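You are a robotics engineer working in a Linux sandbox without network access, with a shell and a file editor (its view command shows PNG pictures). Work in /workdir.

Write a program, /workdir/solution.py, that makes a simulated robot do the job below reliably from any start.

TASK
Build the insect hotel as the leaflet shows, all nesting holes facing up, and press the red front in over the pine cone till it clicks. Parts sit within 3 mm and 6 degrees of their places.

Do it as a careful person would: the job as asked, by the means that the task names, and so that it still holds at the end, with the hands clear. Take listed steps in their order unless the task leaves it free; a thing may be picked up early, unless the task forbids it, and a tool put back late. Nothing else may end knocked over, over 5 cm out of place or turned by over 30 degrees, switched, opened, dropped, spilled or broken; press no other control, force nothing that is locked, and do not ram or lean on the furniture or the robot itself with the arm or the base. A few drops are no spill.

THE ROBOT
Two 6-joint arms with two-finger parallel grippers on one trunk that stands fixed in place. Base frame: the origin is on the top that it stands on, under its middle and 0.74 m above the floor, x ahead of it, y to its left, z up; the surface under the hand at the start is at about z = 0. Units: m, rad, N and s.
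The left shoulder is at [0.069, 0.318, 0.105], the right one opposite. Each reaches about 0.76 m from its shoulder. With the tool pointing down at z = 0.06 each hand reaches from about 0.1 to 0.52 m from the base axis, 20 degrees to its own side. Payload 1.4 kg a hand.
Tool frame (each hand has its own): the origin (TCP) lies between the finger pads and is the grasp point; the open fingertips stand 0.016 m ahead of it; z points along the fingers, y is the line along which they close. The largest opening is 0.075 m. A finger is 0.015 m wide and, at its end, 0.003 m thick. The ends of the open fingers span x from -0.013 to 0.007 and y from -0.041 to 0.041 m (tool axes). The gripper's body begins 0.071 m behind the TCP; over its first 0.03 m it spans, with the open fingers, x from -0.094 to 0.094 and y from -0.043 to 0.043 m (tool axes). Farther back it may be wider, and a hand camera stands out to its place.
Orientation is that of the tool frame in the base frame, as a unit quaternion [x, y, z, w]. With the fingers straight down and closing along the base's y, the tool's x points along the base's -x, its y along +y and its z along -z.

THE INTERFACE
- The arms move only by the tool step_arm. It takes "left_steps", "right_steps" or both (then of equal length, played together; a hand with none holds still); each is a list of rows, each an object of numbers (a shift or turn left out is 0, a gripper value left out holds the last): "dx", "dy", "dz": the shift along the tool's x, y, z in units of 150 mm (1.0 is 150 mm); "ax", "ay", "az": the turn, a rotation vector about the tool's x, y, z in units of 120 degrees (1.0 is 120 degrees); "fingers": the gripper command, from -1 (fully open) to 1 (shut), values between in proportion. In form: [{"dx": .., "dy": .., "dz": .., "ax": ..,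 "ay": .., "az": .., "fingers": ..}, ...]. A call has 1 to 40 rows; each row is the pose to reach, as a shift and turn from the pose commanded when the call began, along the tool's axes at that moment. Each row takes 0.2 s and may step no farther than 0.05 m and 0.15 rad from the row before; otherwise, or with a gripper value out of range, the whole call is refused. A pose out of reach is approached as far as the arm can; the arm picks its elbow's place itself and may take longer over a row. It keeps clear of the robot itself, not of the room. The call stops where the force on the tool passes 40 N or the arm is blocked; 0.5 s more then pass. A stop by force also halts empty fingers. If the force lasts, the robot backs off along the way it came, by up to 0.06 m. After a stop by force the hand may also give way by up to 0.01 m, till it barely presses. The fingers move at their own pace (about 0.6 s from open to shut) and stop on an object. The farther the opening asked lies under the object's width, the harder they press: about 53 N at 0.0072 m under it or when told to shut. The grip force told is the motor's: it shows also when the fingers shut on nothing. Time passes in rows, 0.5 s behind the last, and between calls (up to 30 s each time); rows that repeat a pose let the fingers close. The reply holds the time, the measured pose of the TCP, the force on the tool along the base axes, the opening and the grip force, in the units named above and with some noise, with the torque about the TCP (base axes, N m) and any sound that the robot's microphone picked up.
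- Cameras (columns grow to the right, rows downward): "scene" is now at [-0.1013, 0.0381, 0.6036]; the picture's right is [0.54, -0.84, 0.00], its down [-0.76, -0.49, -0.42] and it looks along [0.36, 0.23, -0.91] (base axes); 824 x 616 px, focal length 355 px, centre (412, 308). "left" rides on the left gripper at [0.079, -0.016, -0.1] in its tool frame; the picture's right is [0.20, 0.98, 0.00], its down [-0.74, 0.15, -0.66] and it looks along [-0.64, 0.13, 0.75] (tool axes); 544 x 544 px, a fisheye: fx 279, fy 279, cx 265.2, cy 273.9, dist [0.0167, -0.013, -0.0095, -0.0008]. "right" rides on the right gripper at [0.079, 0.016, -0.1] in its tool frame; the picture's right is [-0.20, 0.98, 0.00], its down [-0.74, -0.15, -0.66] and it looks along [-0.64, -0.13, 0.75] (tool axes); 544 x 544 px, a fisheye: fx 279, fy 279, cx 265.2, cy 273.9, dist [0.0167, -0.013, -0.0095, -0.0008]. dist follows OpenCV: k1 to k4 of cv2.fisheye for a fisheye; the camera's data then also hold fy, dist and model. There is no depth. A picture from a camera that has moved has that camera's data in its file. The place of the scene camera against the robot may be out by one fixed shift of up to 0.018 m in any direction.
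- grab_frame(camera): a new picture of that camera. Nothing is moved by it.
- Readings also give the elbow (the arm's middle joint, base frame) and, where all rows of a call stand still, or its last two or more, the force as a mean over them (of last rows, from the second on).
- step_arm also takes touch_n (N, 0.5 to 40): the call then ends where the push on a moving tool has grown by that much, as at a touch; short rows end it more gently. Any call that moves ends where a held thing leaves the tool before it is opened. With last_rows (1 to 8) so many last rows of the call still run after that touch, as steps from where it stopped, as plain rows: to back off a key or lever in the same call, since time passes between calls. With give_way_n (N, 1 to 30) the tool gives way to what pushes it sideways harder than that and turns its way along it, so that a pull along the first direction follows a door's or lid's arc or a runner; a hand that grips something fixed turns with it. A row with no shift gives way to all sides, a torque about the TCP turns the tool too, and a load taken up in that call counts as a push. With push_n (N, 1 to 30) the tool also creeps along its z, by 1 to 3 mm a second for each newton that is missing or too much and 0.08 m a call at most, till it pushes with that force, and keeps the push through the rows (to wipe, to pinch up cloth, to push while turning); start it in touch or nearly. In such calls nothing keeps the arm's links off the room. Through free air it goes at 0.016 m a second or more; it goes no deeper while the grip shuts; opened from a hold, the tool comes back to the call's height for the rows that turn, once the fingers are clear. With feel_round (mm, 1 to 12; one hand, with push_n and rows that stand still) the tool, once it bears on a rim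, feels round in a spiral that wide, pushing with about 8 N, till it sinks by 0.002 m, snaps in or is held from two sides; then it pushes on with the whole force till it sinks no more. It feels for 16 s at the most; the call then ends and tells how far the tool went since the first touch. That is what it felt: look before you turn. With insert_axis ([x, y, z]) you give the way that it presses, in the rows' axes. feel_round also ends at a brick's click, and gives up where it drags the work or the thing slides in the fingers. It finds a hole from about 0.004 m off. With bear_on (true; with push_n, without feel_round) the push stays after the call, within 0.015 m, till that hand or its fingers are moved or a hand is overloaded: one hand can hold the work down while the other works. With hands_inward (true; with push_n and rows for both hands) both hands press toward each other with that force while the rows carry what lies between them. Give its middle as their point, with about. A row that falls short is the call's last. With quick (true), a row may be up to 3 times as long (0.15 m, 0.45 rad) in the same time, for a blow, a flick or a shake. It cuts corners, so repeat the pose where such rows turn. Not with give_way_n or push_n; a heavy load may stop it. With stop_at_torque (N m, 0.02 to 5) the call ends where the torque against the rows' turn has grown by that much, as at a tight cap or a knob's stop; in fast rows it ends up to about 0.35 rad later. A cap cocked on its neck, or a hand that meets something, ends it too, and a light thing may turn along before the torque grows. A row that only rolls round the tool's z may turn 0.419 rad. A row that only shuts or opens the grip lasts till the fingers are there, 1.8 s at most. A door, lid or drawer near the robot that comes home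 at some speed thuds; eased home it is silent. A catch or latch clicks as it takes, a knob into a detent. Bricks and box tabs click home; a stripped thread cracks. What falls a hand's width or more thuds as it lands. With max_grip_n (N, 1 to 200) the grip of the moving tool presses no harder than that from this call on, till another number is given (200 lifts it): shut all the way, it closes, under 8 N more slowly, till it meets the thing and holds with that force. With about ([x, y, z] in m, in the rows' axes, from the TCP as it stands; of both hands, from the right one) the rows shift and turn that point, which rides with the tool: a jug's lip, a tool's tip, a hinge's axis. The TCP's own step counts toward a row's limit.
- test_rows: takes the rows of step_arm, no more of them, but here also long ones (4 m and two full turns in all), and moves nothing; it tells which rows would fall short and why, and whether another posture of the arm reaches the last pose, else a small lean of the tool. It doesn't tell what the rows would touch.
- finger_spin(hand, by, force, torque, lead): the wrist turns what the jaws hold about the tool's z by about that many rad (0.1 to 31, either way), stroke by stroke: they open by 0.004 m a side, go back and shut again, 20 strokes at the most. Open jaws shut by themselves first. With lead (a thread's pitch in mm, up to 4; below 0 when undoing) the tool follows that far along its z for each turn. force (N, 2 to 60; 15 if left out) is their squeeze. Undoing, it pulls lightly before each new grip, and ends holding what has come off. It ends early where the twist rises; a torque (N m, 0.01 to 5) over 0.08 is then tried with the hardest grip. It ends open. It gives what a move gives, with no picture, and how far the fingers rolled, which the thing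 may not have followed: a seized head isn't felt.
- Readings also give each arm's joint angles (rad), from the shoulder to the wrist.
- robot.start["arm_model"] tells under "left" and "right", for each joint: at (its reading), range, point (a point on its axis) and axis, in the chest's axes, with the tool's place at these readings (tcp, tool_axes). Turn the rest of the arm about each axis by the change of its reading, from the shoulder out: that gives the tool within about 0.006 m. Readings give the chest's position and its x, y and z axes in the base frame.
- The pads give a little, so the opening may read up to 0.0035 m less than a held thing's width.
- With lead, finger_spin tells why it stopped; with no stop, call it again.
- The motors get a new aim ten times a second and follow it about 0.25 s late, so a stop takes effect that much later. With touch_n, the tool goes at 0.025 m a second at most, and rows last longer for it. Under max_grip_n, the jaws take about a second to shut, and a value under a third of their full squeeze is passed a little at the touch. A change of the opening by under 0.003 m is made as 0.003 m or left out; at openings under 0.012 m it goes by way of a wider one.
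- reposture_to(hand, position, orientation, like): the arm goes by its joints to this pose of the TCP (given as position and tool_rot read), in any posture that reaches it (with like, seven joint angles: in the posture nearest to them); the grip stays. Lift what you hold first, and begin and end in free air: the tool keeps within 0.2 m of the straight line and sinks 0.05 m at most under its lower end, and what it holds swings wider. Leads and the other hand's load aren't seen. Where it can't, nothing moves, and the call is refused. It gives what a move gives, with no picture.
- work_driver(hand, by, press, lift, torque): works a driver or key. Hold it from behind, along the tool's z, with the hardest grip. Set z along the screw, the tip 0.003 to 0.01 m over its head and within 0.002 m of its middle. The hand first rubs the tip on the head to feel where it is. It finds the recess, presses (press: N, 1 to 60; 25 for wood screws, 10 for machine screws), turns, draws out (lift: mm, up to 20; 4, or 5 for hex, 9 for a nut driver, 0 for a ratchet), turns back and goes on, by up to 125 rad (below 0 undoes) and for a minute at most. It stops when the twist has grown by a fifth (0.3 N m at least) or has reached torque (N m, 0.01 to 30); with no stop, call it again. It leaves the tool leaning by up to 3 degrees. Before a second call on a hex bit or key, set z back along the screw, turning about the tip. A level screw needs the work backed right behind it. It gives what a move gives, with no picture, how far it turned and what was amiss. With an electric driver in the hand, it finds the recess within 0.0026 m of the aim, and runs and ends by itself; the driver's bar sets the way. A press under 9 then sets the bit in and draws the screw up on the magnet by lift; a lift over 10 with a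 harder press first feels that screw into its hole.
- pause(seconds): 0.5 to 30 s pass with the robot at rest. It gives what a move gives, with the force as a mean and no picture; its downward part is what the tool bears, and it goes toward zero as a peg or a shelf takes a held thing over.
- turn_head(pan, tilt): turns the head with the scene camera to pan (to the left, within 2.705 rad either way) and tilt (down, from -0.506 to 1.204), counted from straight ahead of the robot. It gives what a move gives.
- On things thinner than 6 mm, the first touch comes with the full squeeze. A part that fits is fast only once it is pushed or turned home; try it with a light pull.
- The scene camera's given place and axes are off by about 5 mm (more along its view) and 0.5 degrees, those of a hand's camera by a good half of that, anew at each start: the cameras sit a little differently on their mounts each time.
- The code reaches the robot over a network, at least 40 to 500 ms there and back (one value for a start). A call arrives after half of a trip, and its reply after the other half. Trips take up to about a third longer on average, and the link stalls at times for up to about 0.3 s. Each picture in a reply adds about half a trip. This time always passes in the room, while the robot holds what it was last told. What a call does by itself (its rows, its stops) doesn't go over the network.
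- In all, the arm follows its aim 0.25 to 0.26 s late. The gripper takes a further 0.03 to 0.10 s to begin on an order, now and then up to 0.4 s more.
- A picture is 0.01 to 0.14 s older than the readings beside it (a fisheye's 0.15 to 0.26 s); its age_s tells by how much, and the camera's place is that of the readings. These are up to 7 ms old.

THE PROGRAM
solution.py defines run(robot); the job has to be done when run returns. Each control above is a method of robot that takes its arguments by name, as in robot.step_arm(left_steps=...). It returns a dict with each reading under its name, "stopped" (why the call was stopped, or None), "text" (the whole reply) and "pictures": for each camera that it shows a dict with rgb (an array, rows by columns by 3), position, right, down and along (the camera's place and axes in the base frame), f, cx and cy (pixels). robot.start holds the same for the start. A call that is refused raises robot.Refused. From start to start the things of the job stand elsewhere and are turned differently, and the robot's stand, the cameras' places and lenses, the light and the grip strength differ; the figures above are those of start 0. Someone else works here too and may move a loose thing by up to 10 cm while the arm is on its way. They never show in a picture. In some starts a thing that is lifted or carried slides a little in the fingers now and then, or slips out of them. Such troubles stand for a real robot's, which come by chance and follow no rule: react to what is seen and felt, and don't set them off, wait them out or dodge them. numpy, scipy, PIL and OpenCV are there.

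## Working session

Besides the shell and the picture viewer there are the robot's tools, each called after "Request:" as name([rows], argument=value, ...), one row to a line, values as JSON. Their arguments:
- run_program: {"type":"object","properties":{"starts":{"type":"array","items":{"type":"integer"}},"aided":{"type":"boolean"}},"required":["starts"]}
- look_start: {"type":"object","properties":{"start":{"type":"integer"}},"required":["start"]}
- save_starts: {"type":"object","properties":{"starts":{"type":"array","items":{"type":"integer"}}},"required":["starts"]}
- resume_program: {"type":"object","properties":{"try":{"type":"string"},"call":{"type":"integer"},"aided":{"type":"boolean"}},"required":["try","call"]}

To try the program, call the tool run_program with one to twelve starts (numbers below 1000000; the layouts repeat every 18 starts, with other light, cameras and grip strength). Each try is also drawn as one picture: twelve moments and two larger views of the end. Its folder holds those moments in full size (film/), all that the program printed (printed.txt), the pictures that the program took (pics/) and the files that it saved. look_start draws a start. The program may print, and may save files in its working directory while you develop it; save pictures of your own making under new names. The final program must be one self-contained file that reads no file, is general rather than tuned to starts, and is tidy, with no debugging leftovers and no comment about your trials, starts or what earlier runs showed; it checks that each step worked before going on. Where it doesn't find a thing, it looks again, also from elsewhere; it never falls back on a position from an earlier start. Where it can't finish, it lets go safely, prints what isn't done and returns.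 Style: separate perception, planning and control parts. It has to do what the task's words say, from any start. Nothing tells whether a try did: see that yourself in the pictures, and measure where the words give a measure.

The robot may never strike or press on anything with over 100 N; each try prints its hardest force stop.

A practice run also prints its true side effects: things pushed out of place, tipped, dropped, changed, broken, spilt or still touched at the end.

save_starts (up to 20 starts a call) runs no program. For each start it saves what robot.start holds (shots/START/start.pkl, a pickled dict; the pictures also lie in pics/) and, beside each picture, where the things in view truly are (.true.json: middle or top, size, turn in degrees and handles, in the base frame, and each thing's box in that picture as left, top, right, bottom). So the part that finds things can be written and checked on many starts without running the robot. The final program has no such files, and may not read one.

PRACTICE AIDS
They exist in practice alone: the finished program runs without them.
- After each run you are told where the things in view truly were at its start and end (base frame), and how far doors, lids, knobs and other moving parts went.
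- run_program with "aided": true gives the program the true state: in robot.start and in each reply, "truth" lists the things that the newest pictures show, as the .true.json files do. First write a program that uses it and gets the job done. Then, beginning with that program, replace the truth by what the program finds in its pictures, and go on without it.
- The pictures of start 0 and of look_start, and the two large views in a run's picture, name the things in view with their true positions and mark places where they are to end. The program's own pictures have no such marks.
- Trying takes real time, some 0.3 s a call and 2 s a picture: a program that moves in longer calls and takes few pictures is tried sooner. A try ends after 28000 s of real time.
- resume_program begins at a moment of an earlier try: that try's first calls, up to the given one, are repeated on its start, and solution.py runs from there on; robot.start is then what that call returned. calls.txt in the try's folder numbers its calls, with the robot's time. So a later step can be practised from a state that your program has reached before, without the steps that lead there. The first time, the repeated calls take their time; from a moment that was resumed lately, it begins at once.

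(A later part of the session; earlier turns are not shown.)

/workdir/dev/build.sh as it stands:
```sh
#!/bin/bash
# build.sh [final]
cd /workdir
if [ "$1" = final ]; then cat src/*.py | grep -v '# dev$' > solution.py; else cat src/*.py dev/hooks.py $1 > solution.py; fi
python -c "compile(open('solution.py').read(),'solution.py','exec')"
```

```bash
cd /workdir; grep -n "pine cone\|GAUGE\|MISHAP\|anew\|put down" /tmp/mock/m_start6/log.txt | grep -v examined | cut -c1-200 | head -70
```

```text
103:  71   54   thing pine cone <461.7 19.8 27.6 yaw-174.8 lean40.2,3.5 DOWN> False
147: 113   65 plan pine cone 8.98 [inf 0.6]
152: 123   68 ends pine cone <462.3 19.1 27.2 yaw145.3 lean29.3,-19.5 DOWN> 
153: 123   73 plan pine cone 8.4 [inf 0.6]
154: 123   73 LEG pine cone right <462.3 19.1 27.2 yaw145.3 lean29.3,-19.5 DOWN> grasp <462.6 17.0 34.8 yaw132.7 lean8.9,3.7 DOWN> to <154.8 -589.9 19.2 yaw30.0 lean-52.9,-27.4 DOWN>
155: 126   73 closely pine cone <462.3 19.3 27.2 yaw143.6 lean28.6,-20.3 DOWN> 0.651 1 30 94 [-0.0 0.2 -0.0 0.1 0.2 -28.5] 40
158: 140   74 put down [1.4 0.8 -12.3 4.0 -2.6 6.0]
159: 142   74 forget pine cone <154.8 -589.9 19.2 yaw64.4 lean-52.9,-27.4 DOWN>
181: 150   77   thing pine cone <158.0 -591.3 18.4 yaw106.4 lean12.5,-47.5 DOWN> False
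182: 150   83 plan pine cone 6.94 [inf 0.6]
187: 158   85 ends pine cone <156.5 -589.1 22.4 yaw0.0 lean0.0,-0.1> 
188: 158   86 plan pine cone 0.736 [inf 0.6]
189: 158   86 LEG pine cone right <156.5 -589.1 22.4 yaw0.0 lean0.0,-0.1> grasp <152.9 -582.9 31.0 yaw120.0 lean13.6,-23.9 DOWN> to None
190: 160   86 closely pine cone <157.7 -591.1 22.4 yaw1.5 lean0.0,-0.1> 0.435 0.967 30 72 [1.3 -2.1 0.0 -0.1 -0.0 26.7] 52
194: 170   87 GAUGE -4.89 pinch [88.1 0.0 41.8] [0, 0, 0]
195: 177   89 put down [0.0 0.5 -12.0 -2.2 0.2 -2.5]
196: 179   89   anew [0.00 0.21 0.01 1.02 -0.06 1.08] 
198: 182   89 forget pine cone <455.0 -289.6 20.5 yaw74.9 lean0.0,0.1>
199: 182   89 MISHAP the fingers didn't close on the pine cone
221: 194   93   thing pine cone <446.9 -292.4 33.9 yaw-0.0 lean-0.0,0.0> False
222: 194   93 plan pine cone 0.767 [inf 0.6]
225: 200   95 ends pine cone <448.2 -294.0 28.0 yaw119.1 lean18.7,-35.6 DOWN> 
226: 200  100 plan pine cone 8.98 [inf 0.6]
227: 200  100 LEG pine cone right <448.2 -294.0 28.0 yaw119.1 lean18.7,-35.6 DOWN> grasp <448.7 -294.8 35.9 yaw119.0 lean4.5,-8.5 DOWN> to <94.8 -514.8 19.2 yaw180.0 lean67.0,0.0 DOWN>
228: 204  101 closely pine cone <447.9 -295.1 27.9 yaw116.6 lean17.1,-36.5 DOWN> 0.742 1 30 94 [-0.3 -1.1 -0.1 0.0 0.1 -43.7] 62
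231: 219  102 put down [-0.1 0.4 -12.3 2.6 4.2 0.1]
232: 221  102 forget pine cone <94.8 -514.8 19.2 yaw180.0 lean67.0,0.0 DOWN>
254: 229  104   thing pine cone <91.7 -516.8 17.7 yaw127.7 lean25.2,-32.7 DOWN> False
255: 229  109 plan pine cone 6.94 [inf 0.6]
260: 237  112 ends pine cone <93.4 -516.3 16.6 yaw145.6 lean29.8,-20.3 DOWN> 
261: 237  117 plan pine cone 7.39 [inf 0.6]
262: 237  117 LEG pine cone right <93.4 -516.3 16.6 yaw145.6 lean29.8,-20.3 DOWN> grasp <98.0 -519.4 24.2 yaw145.3 lean-20.2,13.5 DOWN> to <94.7 -709.8 22.5 yaw0.0 lean73.0,0.0 LYING>
263: 239  117 closely pine cone <93.5 -516.5 16.5 yaw140.3 lean27.6,-23.0 DOWN> 0.538 1 30 95 [0.1 -0.3 -0.0 -0.0 0.0 -92.1] 74
266: 252  118 put down [0.6 0.4 -12.4 3.3 4.0 0.7]
267: 254  118 forget pine cone <94.7 -709.8 22.5 yaw0.0 lean73.0,0.0 LYING>
289: 262  121   thing pine cone <90.8 -710.9 17.9 yaw138.1 lean31.8,-27.2 DOWN> False
290: 262  127 plan pine cone 7.66 [inf 0.6]
295: 270  129 ends pine cone <88.9 -709.7 21.7 yaw0.0 lean0.0,-0.0> 
296: 270  129 plan pine cone 0.734 [inf 0.6]
297: 270  129 LEG pine cone right <88.9 -709.7 21.7 yaw0.0 lean0.0,-0.0> grasp <88.9 -702.6 30.3 yaw90.0 lean-0.0,-28.0 DOWN> to None
298: 272  130 closely pine cone <89.2 -712.2 21.7 yaw-1.2 lean-0.0,-0.0> 0.502 1 30 73 [0.3 -2.6 -0.0 0.0 -0.3 -21.2] 86
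302: 282  131 GAUGE -4.88 pinch [88.1 -0.0 41.6] [0, 0, 0]
303: 289  132 put down [0.0 0.5 -12.0 -2.1 0.2 -2.5]
304: 291  132   anew [-0.00 0.15 0.01 0.78 -0.00 0.40] 
306: 294  132 forget pine cone <455.0 -289.5 20.5 yaw104.9 lean0.0,0.1>
307: 294  132 MISHAP the fingers didn't close on the pine cone
329: 306  136   thing pine cone <447.0 -290.4 30.3 yaw145.7 lean31.2,-20.3 DOWN> False
330: 306  142 plan pine cone 9.2 [inf 0.6]
335: 318  145 ends pine cone <447.1 -291.1 30.3 yaw138.3 lean31.1,-29.2 DOWN> 
336: 318  149 plan pine cone 9.1 [inf 0.6]
337: 318  149 LEG pine cone right <447.1 -291.1 30.3 yaw138.3 lean31.1,-29.2 DOWN> grasp <447.5 -291.3 38.2 yaw137.6 lean9.2,-9.5 DOWN> to <94.8 -514.8 19.2 yaw180.0 lean67.0,0.0 DOWN>
338: 320  150 closely pine cone <447.0 -290.8 30.4 yaw137.1 lean30.4,-29.9 DOWN> 0.723 1 30 94 [-0.1 0.4 0.0 -0.1 0.1 -20.6] 98
341: 334  150 put down [-0.1 0.4 -12.3 2.7 4.4 0.1]
342: 336  151 forget pine cone <94.8 -514.8 19.2 yaw180.0 lean67.0,0.0 DOWN>
364: 344  153   thing pine cone <96.0 -519.2 14.1 yaw122.5 lean24.1,-38.6 DOWN> False
365: 344  158 plan pine cone 7.01 [inf 0.6]
370: 352  160 ends pine cone <93.5 -515.0 21.5 yaw-0.0 lean-0.1,0.0> 
371: 352  161 plan pine cone 0.735 [inf 0.6]
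372: 352  161 LEG pine cone right <93.5 -515.0 21.5 yaw-0.0 lean-0.1,0.0> grasp <100.4 -513.2 30.1 yaw15.0 lean-26.9,-7.0 DOWN> to None
373: 354  161 closely pine cone <92.3 -514.9 21.5 yaw-0.4 lean-0.0,-0.0> 0.443 1 30 73 [-1.2 0.1 -0.0 0.2 0.3 -6.8] 110
377: 364  162 GAUGE -4.87 pinch [89.3 0.0 42.3] [0, 0, 0]
378: 371  163 put down [0.0 0.5 -12.0 -2.2 0.2 -2.6]
379: 373  163   anew [-0.01 0.24 0.01 1.31 -0.00 0.67] 
381: 376  163 forget pine cone <455.0 -289.6 20.5 yaw179.9 lean0.0,0.1>
382: 376  163 MISHAP the fingers didn't close on the pine cone
404: 388  167   thing pine cone <449.3 -290.3 29.6 yaw145.9 lean31.0,-18.4 DOWN> False
405: 388  171 plan pine cone 9.24 [inf 0.6]
410: 400  174 ends pine cone <447.6 -289.0 33.6 yaw0.0 lean0.1,-0.0> 
411: 400  175 plan pine cone 0.771 [inf 0.6]
412: 400  175 LEG pine cone right <447.6 -289.0 33.6 yaw0.0 lean0.1,-0.0> grasp <440.7 -290.9 42.2 yaw-165.0 lean26.9,7.0 DOWN> to None
```

```bash
cd /workdir; bash dev/build.sh final; grep -n "dev\b\|log(\|open(\|pickle" solution.py | grep -v "def open\|arm.open" | head; awk 'length($0)>120' solution.py | wc -l; cp -r src bak/src_run042; cp solution.py bak/final_042.py; tail -16 solution.py
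```

```text
1111:            fine, coarse = (cv2.GaussianBlur(np.log(view.rgb[..., 1] + 5.0), (0, 0), blur) for blur in (0.7, 2))
0
        return arm.has_heard_a_click()


def run(robot):
    shop = Workshop(robot)
    try:
        views = shop.get_ready()
        lookout = Lookout(shop)
        lookout.survey(views)
        Builder(shop, lookout).build()
        for thing in lookout.misplaced_parts():
            print(f"Not sure that it sits in its place: a {thing.kind.name}.")
    except (Mishap, robot.Refused) as trouble:
        seats = shop.scene.empty_seats() if shop.scene else SEATS
        print(f"Stopped: {trouble}. Not put in: {', '.join(seat.kind.name for seat in seats) or 'nothing'}.")
    shop.stand_back()
```

Request:
run_program(starts=[150,151,152,153,154,155,156,157,158,162])

```text
start 150: the program ran to its end; ended at 1853 s after 666 calls; force stops 0; side effects: none; picture: runs/042_start150/film.png
truly, at the start (base frame, m): short divider middle [0.4, -0.345, 0.038], turned 0.0 degrees; long divider middle [0.4, -0.405, 0.038], turned 0.0 degrees; bamboo tube middle [0.166, 0.201, 0.012], turned 91.0 degrees; bamboo tube middle [0.193, 0.147, 0.034], turned 140.0 degrees; bamboo tube middle [0.172, 0.067, 0.012], turned -86.0 degrees; bamboo tube middle [0.145, -0.079, 0.034], turned 90.0 degrees; bamboo tube middle [0.298, 0.218, 0.046], turned 97.0 degrees; bamboo tube middle [0.393, 0.123, 0.046], turned -161.0 degrees; bamboo tube middle [0.403, 0.071, 0.046], turned 84.0 degrees; bamboo tube middle [0.305, -0.01, 0.046], turned -100.0 degrees; drilled block middle [0.278, -0.381, 0.046], turned 52.0 degrees; drilled block middle [0.165, -0.46, 0.034], turned 33.0 degrees; drilled block middle [0.189, -0.169,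 0.034], turned -170.0 degrees; nesting brick middle [0.217, -0.575, 0.046], turned 168.0 degrees; reed bundle middle [0.387, 0.003, 0.046], turned 82.0 degrees; pine cone middle [0.461, 0.019, 0.033], turned 91.0 degrees
truly, at the end (base frame, m): short divider middle [0.294, -0.181, 0.046], turned 0.0 degrees; long divider middle [0.294, -0.18, 0.046], turned -90.0 degrees; bamboo tube middle [0.336, -0.248, 0.054], turned -108.0 degrees; bamboo tube middle [0.277, -0.163, 0.054], turned 121.0 degrees; bamboo tube middle [0.311, -0.248, 0.054], turned 145.0 degrees; bamboo tube middle [0.252, -0.114, 0.054], turned 50.0 degrees; bamboo tube middle [0.277, -0.137, 0.054], turned 68.0 degrees; bamboo tube middle [0.252, -0.139, 0.054], turned 169.0 degrees; bamboo tube middle [0.252, -0.163, 0.054], turned 2.0 degrees; bamboo tube middle [0.278, -0.114, 0.054], turned -92.0 degrees; drilled block middle [0.264, -0.223, 0.054], turned -90.0 degrees; drilled block middle [0.264, -0.247, 0.054], turned 90.0 degrees; drilled block middle [0.264, -0.199, 0.054], turned -90.0 degrees; nesting brick middle [0.325, -0.138, 0.054], turned -90.0 degrees; reed bundle middle [0.323, -0.211, 0.054], turned 105.0 degrees; roof board middle [0.402, -0.128, 0.053], turned -45.0 degrees

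start 151: the program ran to its end; ended at 1311 s after 511 calls; force stops 0; side effects: none; picture: runs/042_start151/film.png
truly, at the start (base frame, m): short divider middle [0.4, 0.055, 0.038], turned 0.0 degrees; long divider middle [0.4, -0.005, 0.038], turned 0.0 degrees; bamboo tube middle [0.245, 0.57, 0.046], turned -90.0 degrees; bamboo tube middle [0.189, 0.577, 0.034], turned 83.0 degrees; bamboo tube middle [0.212, 0.361, 0.046], turned -50.0 degrees; bamboo tube middle [0.158, 0.432, 0.034], turned 146.0 degrees; bamboo tube middle [0.277, 0.664, 0.012], turned -177.0 degrees; bamboo tube middle [0.536, 0.557, 0.012], turned -90.0 degrees; bamboo tube middle [0.288, 0.344, 0.046], turned 21.0 degrees; bamboo tube middle [0.305, 0.39, 0.046], turned -100.0 degrees; drilled block middle [0.154, 0.213, 0.034], turned 153.0 degrees; drilled block middle [0.248, 0.057, 0.046], turned -111.0 degrees; drilled block middle [0.161, 0.077, 0.034], turned 140.0 degrees; nesting brick middle [0.174, -0.08, 0.04], turned -132.0 degrees; reed bundle middle [0.373, 0.364, 0.046], turned -122.0 degrees; pine cone middle [0.458, 0.395, 0.033], turned -90.0 degrees
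truly, at the end (base frame, m): short divider middle [0.295, 0.22, 0.046], turned 0.0 degrees; long divider middle [0.295, 0.219, 0.046], turned -90.0 degrees; bamboo tube middle [0.253, 0.261, 0.054], turned 144.0 degrees; bamboo tube middle [0.253, 0.237, 0.054], turned 27.0 degrees; bamboo tube middle [0.277, 0.286, 0.054], turned -113.0 degrees; bamboo tube middle [0.277, 0.261, 0.054], turned 148.0 degrees; bamboo tube middle [0.311, 0.154, 0.054], turned 152.0 degrees; bamboo tube middle [0.337, 0.153, 0.054], turned -87.0 degrees; bamboo tube middle [0.252, 0.286, 0.054], turned 21.0 degrees; bamboo tube middle [0.278, 0.237, 0.054], turned -173.0 degrees; drilled block middle [0.265, 0.203, 0.054], turned -91.0 degrees; drilled block middle [0.264, 0.177, 0.054], turned -90.0 degrees; drilled block middle [0.265, 0.153, 0.054], turned -90.0 degrees; nesting brick middle [0.324, 0.261, 0.054], turned -90.0 degrees; reed bundle middle [0.324, 0.19, 0.054], turned 114.0 degrees; roof board middle [0.402, 0.272, 0.053], turned -45.0 degrees

start 152: the program ran to its end; ended at 1710 s after 569 calls; force stops 0; side effects: none; picture: runs/042_start152/film.png
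truly, at the start (base frame, m): short divider middle [0.4, -0.045, 0.038], turned 0.0 degrees; long divider middle [0.4, -0.105, 0.038], turned 0.0 degrees; bamboo tube middle [0.145, 0.446, 0.034], turned 9.0 degrees; bamboo tube middle [0.224, 0.508, 0.046], turned 1.0 degrees; bamboo tube middle [0.162, 0.235, 0.012], turned -92.0 degrees; bamboo tube middle [0.286, 0.504, 0.046], turned -15.0 degrees; bamboo tube middle [0.375, 0.518, 0.046], turned 165.0 degrees; bamboo tube middle [0.305, 0.35, 0.046], turned -150.0 degrees; bamboo tube middle [0.305, 0.29, 0.046], turned -100.0 degrees; drilled block middle [0.17, 0.115, 0.034], turned -149.0 degrees; drilled block middle [0.16, 0.017, 0.034], turned -15.0 degrees; drilled block middle [0.179, -0.06, 0.034], turned -33.0 degrees; nesting brick middle [0.257, -0.178, 0.046], turned -94.0 degrees; reed bundle middle [0.385, 0.29, 0.046], turned -90.0 degrees; pine cone middle [0.477, 0.309, 0.033], turned 56.0 degrees; roof board middle [0.4, -0.174, 0.052], turned 0.0 degrees
truly, at the end (base frame, m): short divider middle [0.294, 0.12, 0.046], turned 0.0 degrees; long divider middle [0.294, 0.119, 0.046], turned 90.0 degrees; bamboo tube middle [0.277, 0.162, 0.054], turned -21.0 degrees; bamboo tube middle [0.252, 0.136, 0.054], turned 8.0 degrees; bamboo tube middle [0.311, 0.053, 0.054], turned 144.0 degrees; bamboo tube middle [0.337, 0.053, 0.054], turned -175.0 degrees; bamboo tube middle [0.278, 0.186, 0.054], turned -30.0 degrees; bamboo tube middle [0.253, 0.187, 0.054], turned 168.0 degrees; bamboo tube middle [0.252, 0.163, 0.054], turned 133.0 degrees; bamboo tube middle [0.277, 0.137, 0.054], turned -156.0 degrees; drilled block middle [0.264, 0.053, 0.054], turned -90.0 degrees; drilled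 block middle [0.265, 0.102, 0.054], turned -89.0 degrees; drilled block middle [0.265, 0.077, 0.054], turned -90.0 degrees; nesting brick middle [0.324, 0.162, 0.054], turned -90.0 degrees; reed bundle middle [0.325, 0.091, 0.054], turned -154.0 degrees; roof board middle [0.401, 0.066, 0.053], turned -135.0 degrees
Not sure that it sits in its place: a bamboo tube.

start 153: the program ran to its end; ended at 1525 s after 556 calls; force stops 0; side effects: none; picture: runs/042_start153/film.png
truly, at the start (base frame, m): short divider middle [0.4, -0.145, 0.038], turned 0.0 degrees; long divider middle [0.4, -0.205, 0.038], turned 0.0 degrees; bamboo tube middle [0.162, 0.331, 0.034], turned -35.0 degrees; bamboo tube middle [0.184, 0.417, 0.034], turned 123.0 degrees; bamboo tube middle [0.181, 0.127, 0.034], turned 43.0 degrees; bamboo tube middle [0.15, 0.051, 0.034], turned -150.0 degrees; bamboo tube middle [0.337, 0.417, 0.046], turned -172.0 degrees; bamboo tube middle [0.34, 0.323, 0.046], turned -129.0 degrees; bamboo tube middle [0.305, 0.25, 0.046], turned -150.0 degrees; bamboo tube middle [0.305, 0.19, 0.046], turned -100.0 degrees; drilled block middle [0.156, 0.197, 0.012], turned 98.0 degrees; drilled block middle [0.173, -0.258, 0.034], turned 57.0 degrees; drilled block middle [0.182, -0.06, 0.034], turned 7.0 degrees; nesting brick middle [0.213, -0.377, 0.046], turned 161.0 degrees; reed bundle middle [0.369, 0.157, 0.046], turned -38.0 degrees; pine cone middle [0.458, 0.195, 0.033], turned -90.0 degrees
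truly, at the end (base frame, m): short divider middle [0.295, 0.019, 0.046], turned 0.0 degrees; long divider middle [0.294, 0.019, 0.046], turned 90.0 degrees; bamboo tube middle [0.337, -0.048, 0.054], turned -27.0 degrees; bamboo tube middle [0.278, 0.061, 0.054], turned 117.0 degrees; bamboo tube middle [0.253, 0.063, 0.054], turned 27.0 degrees; bamboo tube middle [0.253, 0.086, 0.054], turned -57.0 degrees; bamboo tube middle [0.253, 0.036, 0.054], turned -149.0 degrees; bamboo tube middle [0.278, 0.037, 0.054], turned -150.0 degrees; bamboo tube middle [0.311, -0.048, 0.054], turned 124.0 degrees; bamboo tube middle [0.278, 0.086, 0.054], turned -118.0 degrees; drilled block middle [0.265, 0.001, 0.054], turned -90.0 degrees; drilled block middle [0.264, -0.023, 0.054], turned -90.0 degrees; drilled block middle [0.264, -0.048, 0.054], turned 90.0 degrees; nesting brick middle [0.325, 0.06, 0.054], turned 90.0 degrees; reed bundle middle [0.324, -0.009, 0.054], turned -43.0 degrees; roof board middle [0.402, 0.071, 0.053], turned -45.0 degrees

start 154: the program ran to its end; ended at 1597 s after 551 calls; force stops 0; side effects: none; picture: runs/042_start154/film.png
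truly, at the start (base frame, m): short divider middle [0.4, -0.245, 0.038], turned 0.0 degrees; long divider middle [0.4, -0.305, 0.038], turned 0.0 degrees; bamboo tube middle [0.189, 0.237, 0.034], turned -43.0 degrees; bamboo tube middle [0.17, 0.286, 0.012], turned -88.0 degrees; bamboo tube middle [0.149, 0.051, 0.034], turned 94.0 degrees; bamboo tube middle [0.195, 0.156, 0.034], turned 73.0 degrees; bamboo tube middle [0.305, 0.27, 0.046], turned 110.0 degrees; bamboo tube middle [0.292, 0.369, 0.012], turned -179.0 degrees; bamboo tube middle [0.305, 0.15, 0.046], turned -150.0 degrees; bamboo tube middle [0.305, 0.09, 0.046], turned -100.0 degrees; drilled block middle [0.282, -0.214, 0.046], turned 8.0 degrees; drilled block middle [0.158, -0.1, 0.034], turned 2.0 degrees; drilled block middle [0.19, -0.205, 0.034], turned 163.0 degrees; nesting brick middle [0.168, -0.439, 0.039], turned -121.0 degrees; reed bundle middle [0.385, 0.09, 0.046], turned -90.0 degrees; pine cone middle [0.468, 0.055, 0.033], turned 19.0 degrees
truly, at the end (base frame, m): short divider middle [0.294, -0.08, 0.046], turned 0.0 degrees; long divider middle [0.294, -0.081, 0.046], turned 90.0 degrees; bamboo tube middle [0.276, -0.039, 0.054], turned -167.0 degrees; bamboo tube middle [0.337, -0.147, 0.054], turned 124.0 degrees; bamboo tube middle [0.277, -0.014, 0.054], turned -18.0 degrees; bamboo tube middle [0.251, -0.064, 0.054], turned -20.0 degrees; bamboo tube middle [0.252, -0.014, 0.054], turned 57.0 degrees; bamboo tube middle [0.313, -0.148, 0.054], turned 80.0 degrees; bamboo tube middle [0.252, -0.039, 0.054], turned 154.0 degrees; bamboo tube middle [0.277, -0.064, 0.054], turned -109.0 degrees; drilled block middle [0.264, -0.124, 0.054], turned 90.0 degrees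; drilled block middle [0.264, -0.099, 0.054], turned 90.0 degrees; drilled block middle [0.264, -0.148, 0.054], turned -90.0 degrees; nesting brick middle [0.324, -0.038, 0.054], turned 90.0 degrees; reed bundle middle [0.322, -0.109, 0.054], turned -55.0 degrees; roof board middle [0.401, -0.028, 0.053], turned -45.0 degrees

start 155: the program ran to its end; ended at 2387 s after 727 calls; force stops 0; side effects: none; picture: runs/042_start155/film.png
truly, at the start (base frame, m): short divider middle [0.4, -0.045, 0.038], turned 0.0 degrees; long divider middle [0.4, -0.105, 0.038], turned 0.0 degrees; bamboo tube middle [0.161, 0.442, 0.012], turned -89.0 degrees; bamboo tube middle [0.171, 0.555, 0.012], turned 49.0 degrees; bamboo tube middle [0.161, 0.35, 0.012], turned 90.0 degrees; bamboo tube middle [0.163, 0.018, 0.034], turned 27.0 degrees; bamboo tube middle [0.522, 0.385, 0.023], turned 94.0 degrees; bamboo tube middle [0.305, 0.41, 0.046], turned 160.0 degrees; bamboo tube middle [0.342, 0.352, 0.046], turned -156.0 degrees; bamboo tube middle [0.307, 0.249, 0.046], turned 72.0 degrees; drilled block middle [0.148, -0.075, 0.034], turned 176.0 degrees; drilled block middle [0.167, -0.162, 0.034], turned 93.0 degrees; drilled block middle [0.284, -0.159, 0.046], turned -135.0 degrees; nesting brick middle [0.217, -0.258, 0.046], turned 7.0 degrees; reed bundle middle [0.385, 0.29, 0.046], turned -90.0 degrees; pine cone middle [0.458, 0.295, 0.033], turned -90.0 degrees
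truly, at the end (base frame, m): short divider middle [0.295, 0.12, 0.046], turned 0.0 degrees; long divider middle [0.295, 0.12, 0.046], turned 90.0 degrees; bamboo tube middle [0.277, 0.163, 0.054], turned 86.0 degrees; bamboo tube middle [0.253, 0.163, 0.054], turned 169.0 degrees; bamboo tube middle [0.338, 0.053, 0.054], turned -57.0 degrees; bamboo tube middle [0.278, 0.137, 0.054], turned 136.0 degrees; bamboo tube middle [0.312, 0.053, 0.054], turned -160.0 degrees; bamboo tube middle [0.275, 0.187, 0.054], turned 60.0 degrees; bamboo tube middle [0.252, 0.138, 0.054], turned -148.0 degrees; bamboo tube middle [0.251, 0.187, 0.054], turned 76.0 degrees; drilled block middle [0.265, 0.053, 0.054], turned -90.0 degrees; drilled block middle [0.265, 0.077, 0.054], turned 90.0 degrees; drilled block middle [0.265, 0.101, 0.054], turned -90.0 degrees; nesting brick middle [0.324, 0.162, 0.054], turned 90.0 degrees; reed bundle middle [0.325, 0.091, 0.054], turned -107.0 degrees; roof board middle [0.401, 0.174, 0.053], turned -45.0 degrees

start 156: the program ran to its end; ended at 1476 s after 552 calls; force stops 0; side effects: none; picture: runs/042_start156/film.png
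truly, at the start (base frame, m): short divider middle [0.4, -0.045, 0.038], turned 0.0 degrees; long divider middle [0.4, -0.105, 0.038], turned 0.0 degrees; bamboo tube middle [0.153, 0.438, 0.034], turned 31.0 degrees; bamboo tube middle [0.273, 0.572, 0.012], turned 179.0 degrees; bamboo tube middle [0.174, 0.153, 0.034], turned 171.0 degrees; bamboo tube middle [0.197, 0.04, 0.034], turned 42.0 degrees; bamboo tube middle [0.336, 0.507, 0.046], turned 7.0 degrees; bamboo tube middle [0.433, 0.564, 0.012], turned 0.0 degrees; bamboo tube middle [0.341, 0.365, 0.046], turned 38.0 degrees; bamboo tube middle [0.305, 0.29, 0.046], turned -100.0 degrees; drilled block middle [0.177, -0.079, 0.039], turned 111.0 degrees; drilled block middle [0.153, 0.085, 0.034], turned -179.0 degrees; drilled block middle [0.279, -0.054, 0.046], turned 166.0 degrees; nesting brick middle [0.146, -0.257, 0.025], turned 79.0 degrees; reed bundle middle [0.385, 0.29, 0.046], turned -90.0 degrees; pine cone middle [0.454, 0.256, 0.033], turned -126.0 degrees
truly, at the end (base frame, m): short divider middle [0.296, 0.119, 0.046], turned 0.0 degrees; long divider middle [0.296, 0.119, 0.046], turned 90.0 degrees; bamboo tube middle [0.279, 0.161, 0.054], turned -10.0 degrees; bamboo tube middle [0.313, 0.052, 0.054], turned 81.0 degrees; bamboo tube middle [0.279, 0.186, 0.054], turned -79.0 degrees; bamboo tube middle [0.279, 0.136, 0.054], turned 159.0 degrees; bamboo tube middle [0.253, 0.162, 0.054], turned -153.0 degrees; bamboo tube middle [0.339, 0.053, 0.054], turned -169.0 degrees; bamboo tube middle [0.253, 0.137, 0.054], turned -4.0 degrees; bamboo tube middle [0.253, 0.186, 0.054], turned -111.0 degrees; drilled block middle [0.266, 0.102, 0.054], turned 90.0 degrees; drilled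 block middle [0.266, 0.052, 0.054], turned -90.0 degrees; drilled block middle [0.266, 0.076, 0.054], turned 90.0 degrees; nesting brick middle [0.325, 0.16, 0.054], turned -90.0 degrees; reed bundle middle [0.325, 0.09, 0.054], turned -69.0 degrees; roof board middle [0.403, 0.173, 0.053], turned -45.0 degrees

start 157: the program ran to its end; ended at 1070 s after 448 calls; force stops 0; side effects: none; picture: runs/042_start157/film.png
truly, at the start (base frame, m): short divider middle [0.4, 0.055, 0.038], turned 0.0 degrees; long divider middle [0.4, -0.005, 0.038], turned 0.0 degrees; bamboo tube middle [0.168, 0.614, 0.034], turned 31.0 degrees; bamboo tube middle [0.177, 0.527, 0.034], turned 51.0 degrees; bamboo tube middle [0.173, 0.425, 0.034], turned 93.0 degrees; bamboo tube middle [0.187, 0.182, 0.034], turned 163.0 degrees; bamboo tube middle [0.35, 0.52, 0.046], turned -119.0 degrees; bamboo tube middle [0.486, 0.493, 0.046], turned -33.0 degrees; bamboo tube middle [0.305, 0.45, 0.046], turned -150.0 degrees; bamboo tube middle [0.305, 0.39, 0.046], turned -100.0 degrees; drilled block middle [0.156, -0.055, 0.034], turned -44.0 degrees; drilled block middle [0.181, 0.031, 0.034], turned 52.0 degrees; drilled block middle [0.247, 0.051, 0.046], turned -134.0 degrees; nesting brick middle [0.272, -0.168, 0.046], turned -167.0 degrees; reed bundle middle [0.389, 0.406, 0.046], turned -154.0 degrees; pine cone middle [0.458, 0.395, 0.033], turned -90.0 degrees
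truly, at the end (base frame, m): short divider middle [0.294, 0.22, 0.046], turned 0.0 degrees; long divider middle [0.294, 0.22, 0.046], turned -90.0 degrees; bamboo tube middle [0.312, 0.154, 0.054], turned -150.0 degrees; bamboo tube middle [0.276, 0.262, 0.054], turned 31.0 degrees; bamboo tube middle [0.252, 0.287, 0.054], turned 121.0 degrees; bamboo tube middle [0.336, 0.154, 0.054], turned -112.0 degrees; bamboo tube middle [0.252, 0.237, 0.054], turned 171.0 degrees; bamboo tube middle [0.252, 0.262, 0.054], turned -120.0 degrees; bamboo tube middle [0.277, 0.238, 0.054], turned 104.0 degrees; bamboo tube middle [0.277, 0.287, 0.054], turned -89.0 degrees; drilled block middle [0.264, 0.203, 0.054], turned 90.0 degrees; drilled block middle [0.264, 0.153, 0.054], turned 90.0 degrees; drilled block middle [0.264, 0.177, 0.054], turned -90.0 degrees; nesting brick middle [0.323, 0.262, 0.054], turned -90.0 degrees; reed bundle middle [0.323, 0.192, 0.054], turned 154.0 degrees; roof board middle [0.401, 0.274, 0.052], turned -45.0 degrees

start 158: the program ran to its end; ended at 1256 s after 481 calls; force stops 0; side effects: none; picture: runs/042_start158/film.png
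truly, at the start (base frame, m): short divider middle [0.4, -0.145, 0.038], turned 0.0 degrees; long divider middle [0.4, -0.205, 0.038], turned 0.0 degrees; bamboo tube middle [0.168, 0.341, 0.034], turned -52.0 degrees; bamboo tube middle [0.217, 0.408, 0.046], turned 146.0 degrees; bamboo tube middle [0.179, 0.031, 0.034], turned -179.0 degrees; bamboo tube middle [0.186, 0.189, 0.034], turned -173.0 degrees; bamboo tube middle [0.305, 0.37, 0.046], turned 110.0 degrees; bamboo tube middle [0.292, 0.459, 0.012], turned 2.0 degrees; bamboo tube middle [0.354, 0.271, 0.046], turned 11.0 degrees; bamboo tube middle [0.305, 0.19, 0.046], turned -100.0 degrees; drilled block middle [0.283, -0.253, 0.046], turned -176.0 degrees; drilled block middle [0.16, 0.112, 0.034], turned -136.0 degrees; drilled block middle [0.177, -0.131, 0.034], turned -48.0 degrees; nesting brick middle [0.261, -0.354, 0.046], turned -174.0 degrees; reed bundle middle [0.385, 0.19, 0.046], turned -90.0 degrees; pine cone middle [0.448, 0.189, 0.033], turned 158.0 degrees
truly, at the end (base frame, m): short divider middle [0.294, 0.02, 0.046], turned 0.0 degrees; long divider middle [0.294, 0.02, 0.046], turned 90.0 degrees; bamboo tube middle [0.311, -0.048, 0.054], turned -50.0 degrees; bamboo tube middle [0.252, 0.037, 0.054], turned 152.0 degrees; bamboo tube middle [0.278, 0.086, 0.054], turned 66.0 degrees; bamboo tube middle [0.252, 0.062, 0.054], turned 95.0 degrees; bamboo tube middle [0.278, 0.062, 0.054], turned -77.0 degrees; bamboo tube middle [0.335, -0.047, 0.054], turned -59.0 degrees; bamboo tube middle [0.278, 0.036, 0.054], turned -79.0 degrees; bamboo tube middle [0.252, 0.087, 0.054], turned -117.0 degrees; drilled block middle [0.265, -0.047, 0.054], turned -90.0 degrees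; drilled block middle [0.264, -0.023, 0.054], turned -90.0 degrees; drilled block middle [0.265, 0.001, 0.054], turned -90.0 degrees; nesting brick middle [0.324, 0.062, 0.054], turned -90.0 degrees; reed bundle middle [0.324, -0.01, 0.054], turned -45.0 degrees; roof board middle [0.402, 0.072, 0.053], turned -45.0 degrees

start 162: the program ran to its end; ended at 1278 s after 465 calls; force stops 0; side effects: none; picture: runs/042_start162/film.png
truly, at the start (base frame, m): short divider middle [0.35, 0.105, 0.038], turned 0.0 degrees; long divider middle [0.35, 0.045, 0.038], turned 0.0 degrees; bamboo tube middle [0.161, 0.562, 0.046], turned -135.0 degrees; bamboo tube middle [0.102, 0.595, 0.034], turned -171.0 degrees; bamboo tube middle [0.122, 0.463, 0.034], turned 95.0 degrees; bamboo tube middle [0.146, 0.385, 0.034], turned -48.0 degrees; bamboo tube middle [0.3, 0.649, 0.046], turned -177.0 degrees; bamboo tube middle [0.375, 0.716, 0.012], turned 179.0 degrees; bamboo tube middle [0.255, 0.5, 0.046], turned -150.0 degrees; bamboo tube middle [0.255, 0.44, 0.046], turned -100.0 degrees; drilled block middle [0.136, 0.174, 0.034], turned 155.0 degrees; drilled block middle [0.109, 0.046, 0.034], turned 7.0 degrees; drilled block middle [0.202, -0.01, 0.046], turned -90.0 degrees; nesting brick middle [0.134, -0.141, 0.034], turned 88.0 degrees; reed bundle middle [0.335, 0.44, 0.046], turned -90.0 degrees; pine cone middle [0.408, 0.445, 0.033], turned -90.0 degrees
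truly, at the end (base frame, m): short divider middle [0.244, 0.27, 0.046], turned 0.0 degrees; long divider middle [0.244, 0.269, 0.046], turned -90.0 degrees; bamboo tube middle [0.201, 0.286, 0.054], turned -151.0 degrees; bamboo tube middle [0.227, 0.335, 0.054], turned 50.0 degrees; bamboo tube middle [0.227, 0.31, 0.054], turned 114.0 degrees; bamboo tube middle [0.261, 0.202, 0.054], turned -141.0 degrees; bamboo tube middle [0.202, 0.311, 0.054], turned -146.0 degrees; bamboo tube middle [0.286, 0.203, 0.054], turned 162.0 degrees; bamboo tube middle [0.227, 0.286, 0.054], turned 123.0 degrees; bamboo tube middle [0.201, 0.336, 0.054], turned -164.0 degrees; drilled block middle [0.215, 0.252, 0.054], turned 90.0 degrees; drilled block middle [0.215, 0.227, 0.054], turned 90.0 degrees; drilled block middle [0.214, 0.202, 0.054], turned -90.0 degrees; nesting brick middle [0.274, 0.311, 0.054], turned -90.0 degrees; reed bundle middle [0.273, 0.241, 0.054], turned -145.0 degrees; roof board middle [0.35, 0.323, 0.053], turned -45.0 degrees
```

```bash
cd /workdir; ls; cmp solution.py bak/final_042.py && echo same; wc solution.py; cat dev/final.py; ls tries 2>/dev/null | tail -15
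```

```text
bak
dev
pics
runs
shots
solution.py
src
start0
view
same
  2564  16257 136214 solution.py
exec(open('/workdir/dev/lib.py').read())
# final.py RUN : last hand pictures that show the hotel, rectified to a common look
def proj(j,P):
    R=np.array([j['right'],j['down'],j['along']]); c=(P-np.array(j['position']))@R.T
    if 'dist' in j and j['dist']:
        r=np.linalg.norm(c[...,:2],axis=-1)+1e-9; th=np.arctan2(r,c[...,2]); k=j['dist']; t=th*(1+k[0]*th**2+k[1]*th**4+k[2]*th**6+k[3]*th**8)
        u=c[...,:2]/r[...,None]*t[...,None]
    else: u=c[...,:2]/c[...,2:]
    return u*[j['f'],j.get('fy',j['f'])]+[j['cx'],j['cy']]
def rect(f,H,S=480):
    j=json.load(open(f[:-4]+'.json')); im=cv2.imread(f); e=np.array(j['position']); m=apply(H,[.045,0,.07]); z=unit(m-e)
    up=np.array([1.,0,0]); x=unit(np.cross(z,up)); y=np.cross(z,x); g=np.linspace(-.15,.15,S)
    P=m+g[None,:,None]*x+g[:,None,None]*y; u=proj(j,P).astype(np.float32)
    o=cv2.remap(im,u[...,0],u[...,1],cv2.INTER_CUBIC); o=(255*np.clip(o/np.percentile(o,99),0,1)**.8).astype(np.uint8); return o
ims=[]
for d in sorted(glob.glob('/workdir/runs/%s'%(sys.argv[1] if '_' in sys.argv[1] else sys.argv[1]+'_start*')),key=lambda d:int(d.split('start')[-1])):
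    s=int(d.split('start')[-1]); fs=sorted([f for f in glob.glob(d+'/pics/*.png') if 'scene' not in f],key=lambda f:int(os.path.basename(f).split('_')[0]))
    k=int(sys.argv[2]) if len(sys.argv)>2 else 1
    o=rect(fs[-k],true_hotel(s)); cv2.putText(o,'%d %s'%(s,os.path.basename(fs[-k])),(4,16),0,.55,(0,255,255),1); ims.append(o)
sheet(ims,4)
```

```bash
cd /workdir
ls runs | tail -12; ls runs/042_start152 runs/042_start152/film; python dev/final.py 042; ls -la view/a.png
```

```text
041_start148
041_start149
042_start150
042_start151
042_start152
042_start153
042_start154
042_start155
042_start156
042_start157
042_start158
042_start162
runs/042_start152:
calls.txt
film
film.png
pics
printed.txt
solution.py

runs/042_start152/film:
00_0s.png
01_84s.png
02_148s.png
03_334s.png
04_475s.png
05_688s.png
06_769s.png
07_925s.png
08_1143s.png
09_1425s.png
10_1582s.png
11_1710s.png
-rw-r--r-- 1 agent agent 3432359 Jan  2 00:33 view/a.png
```

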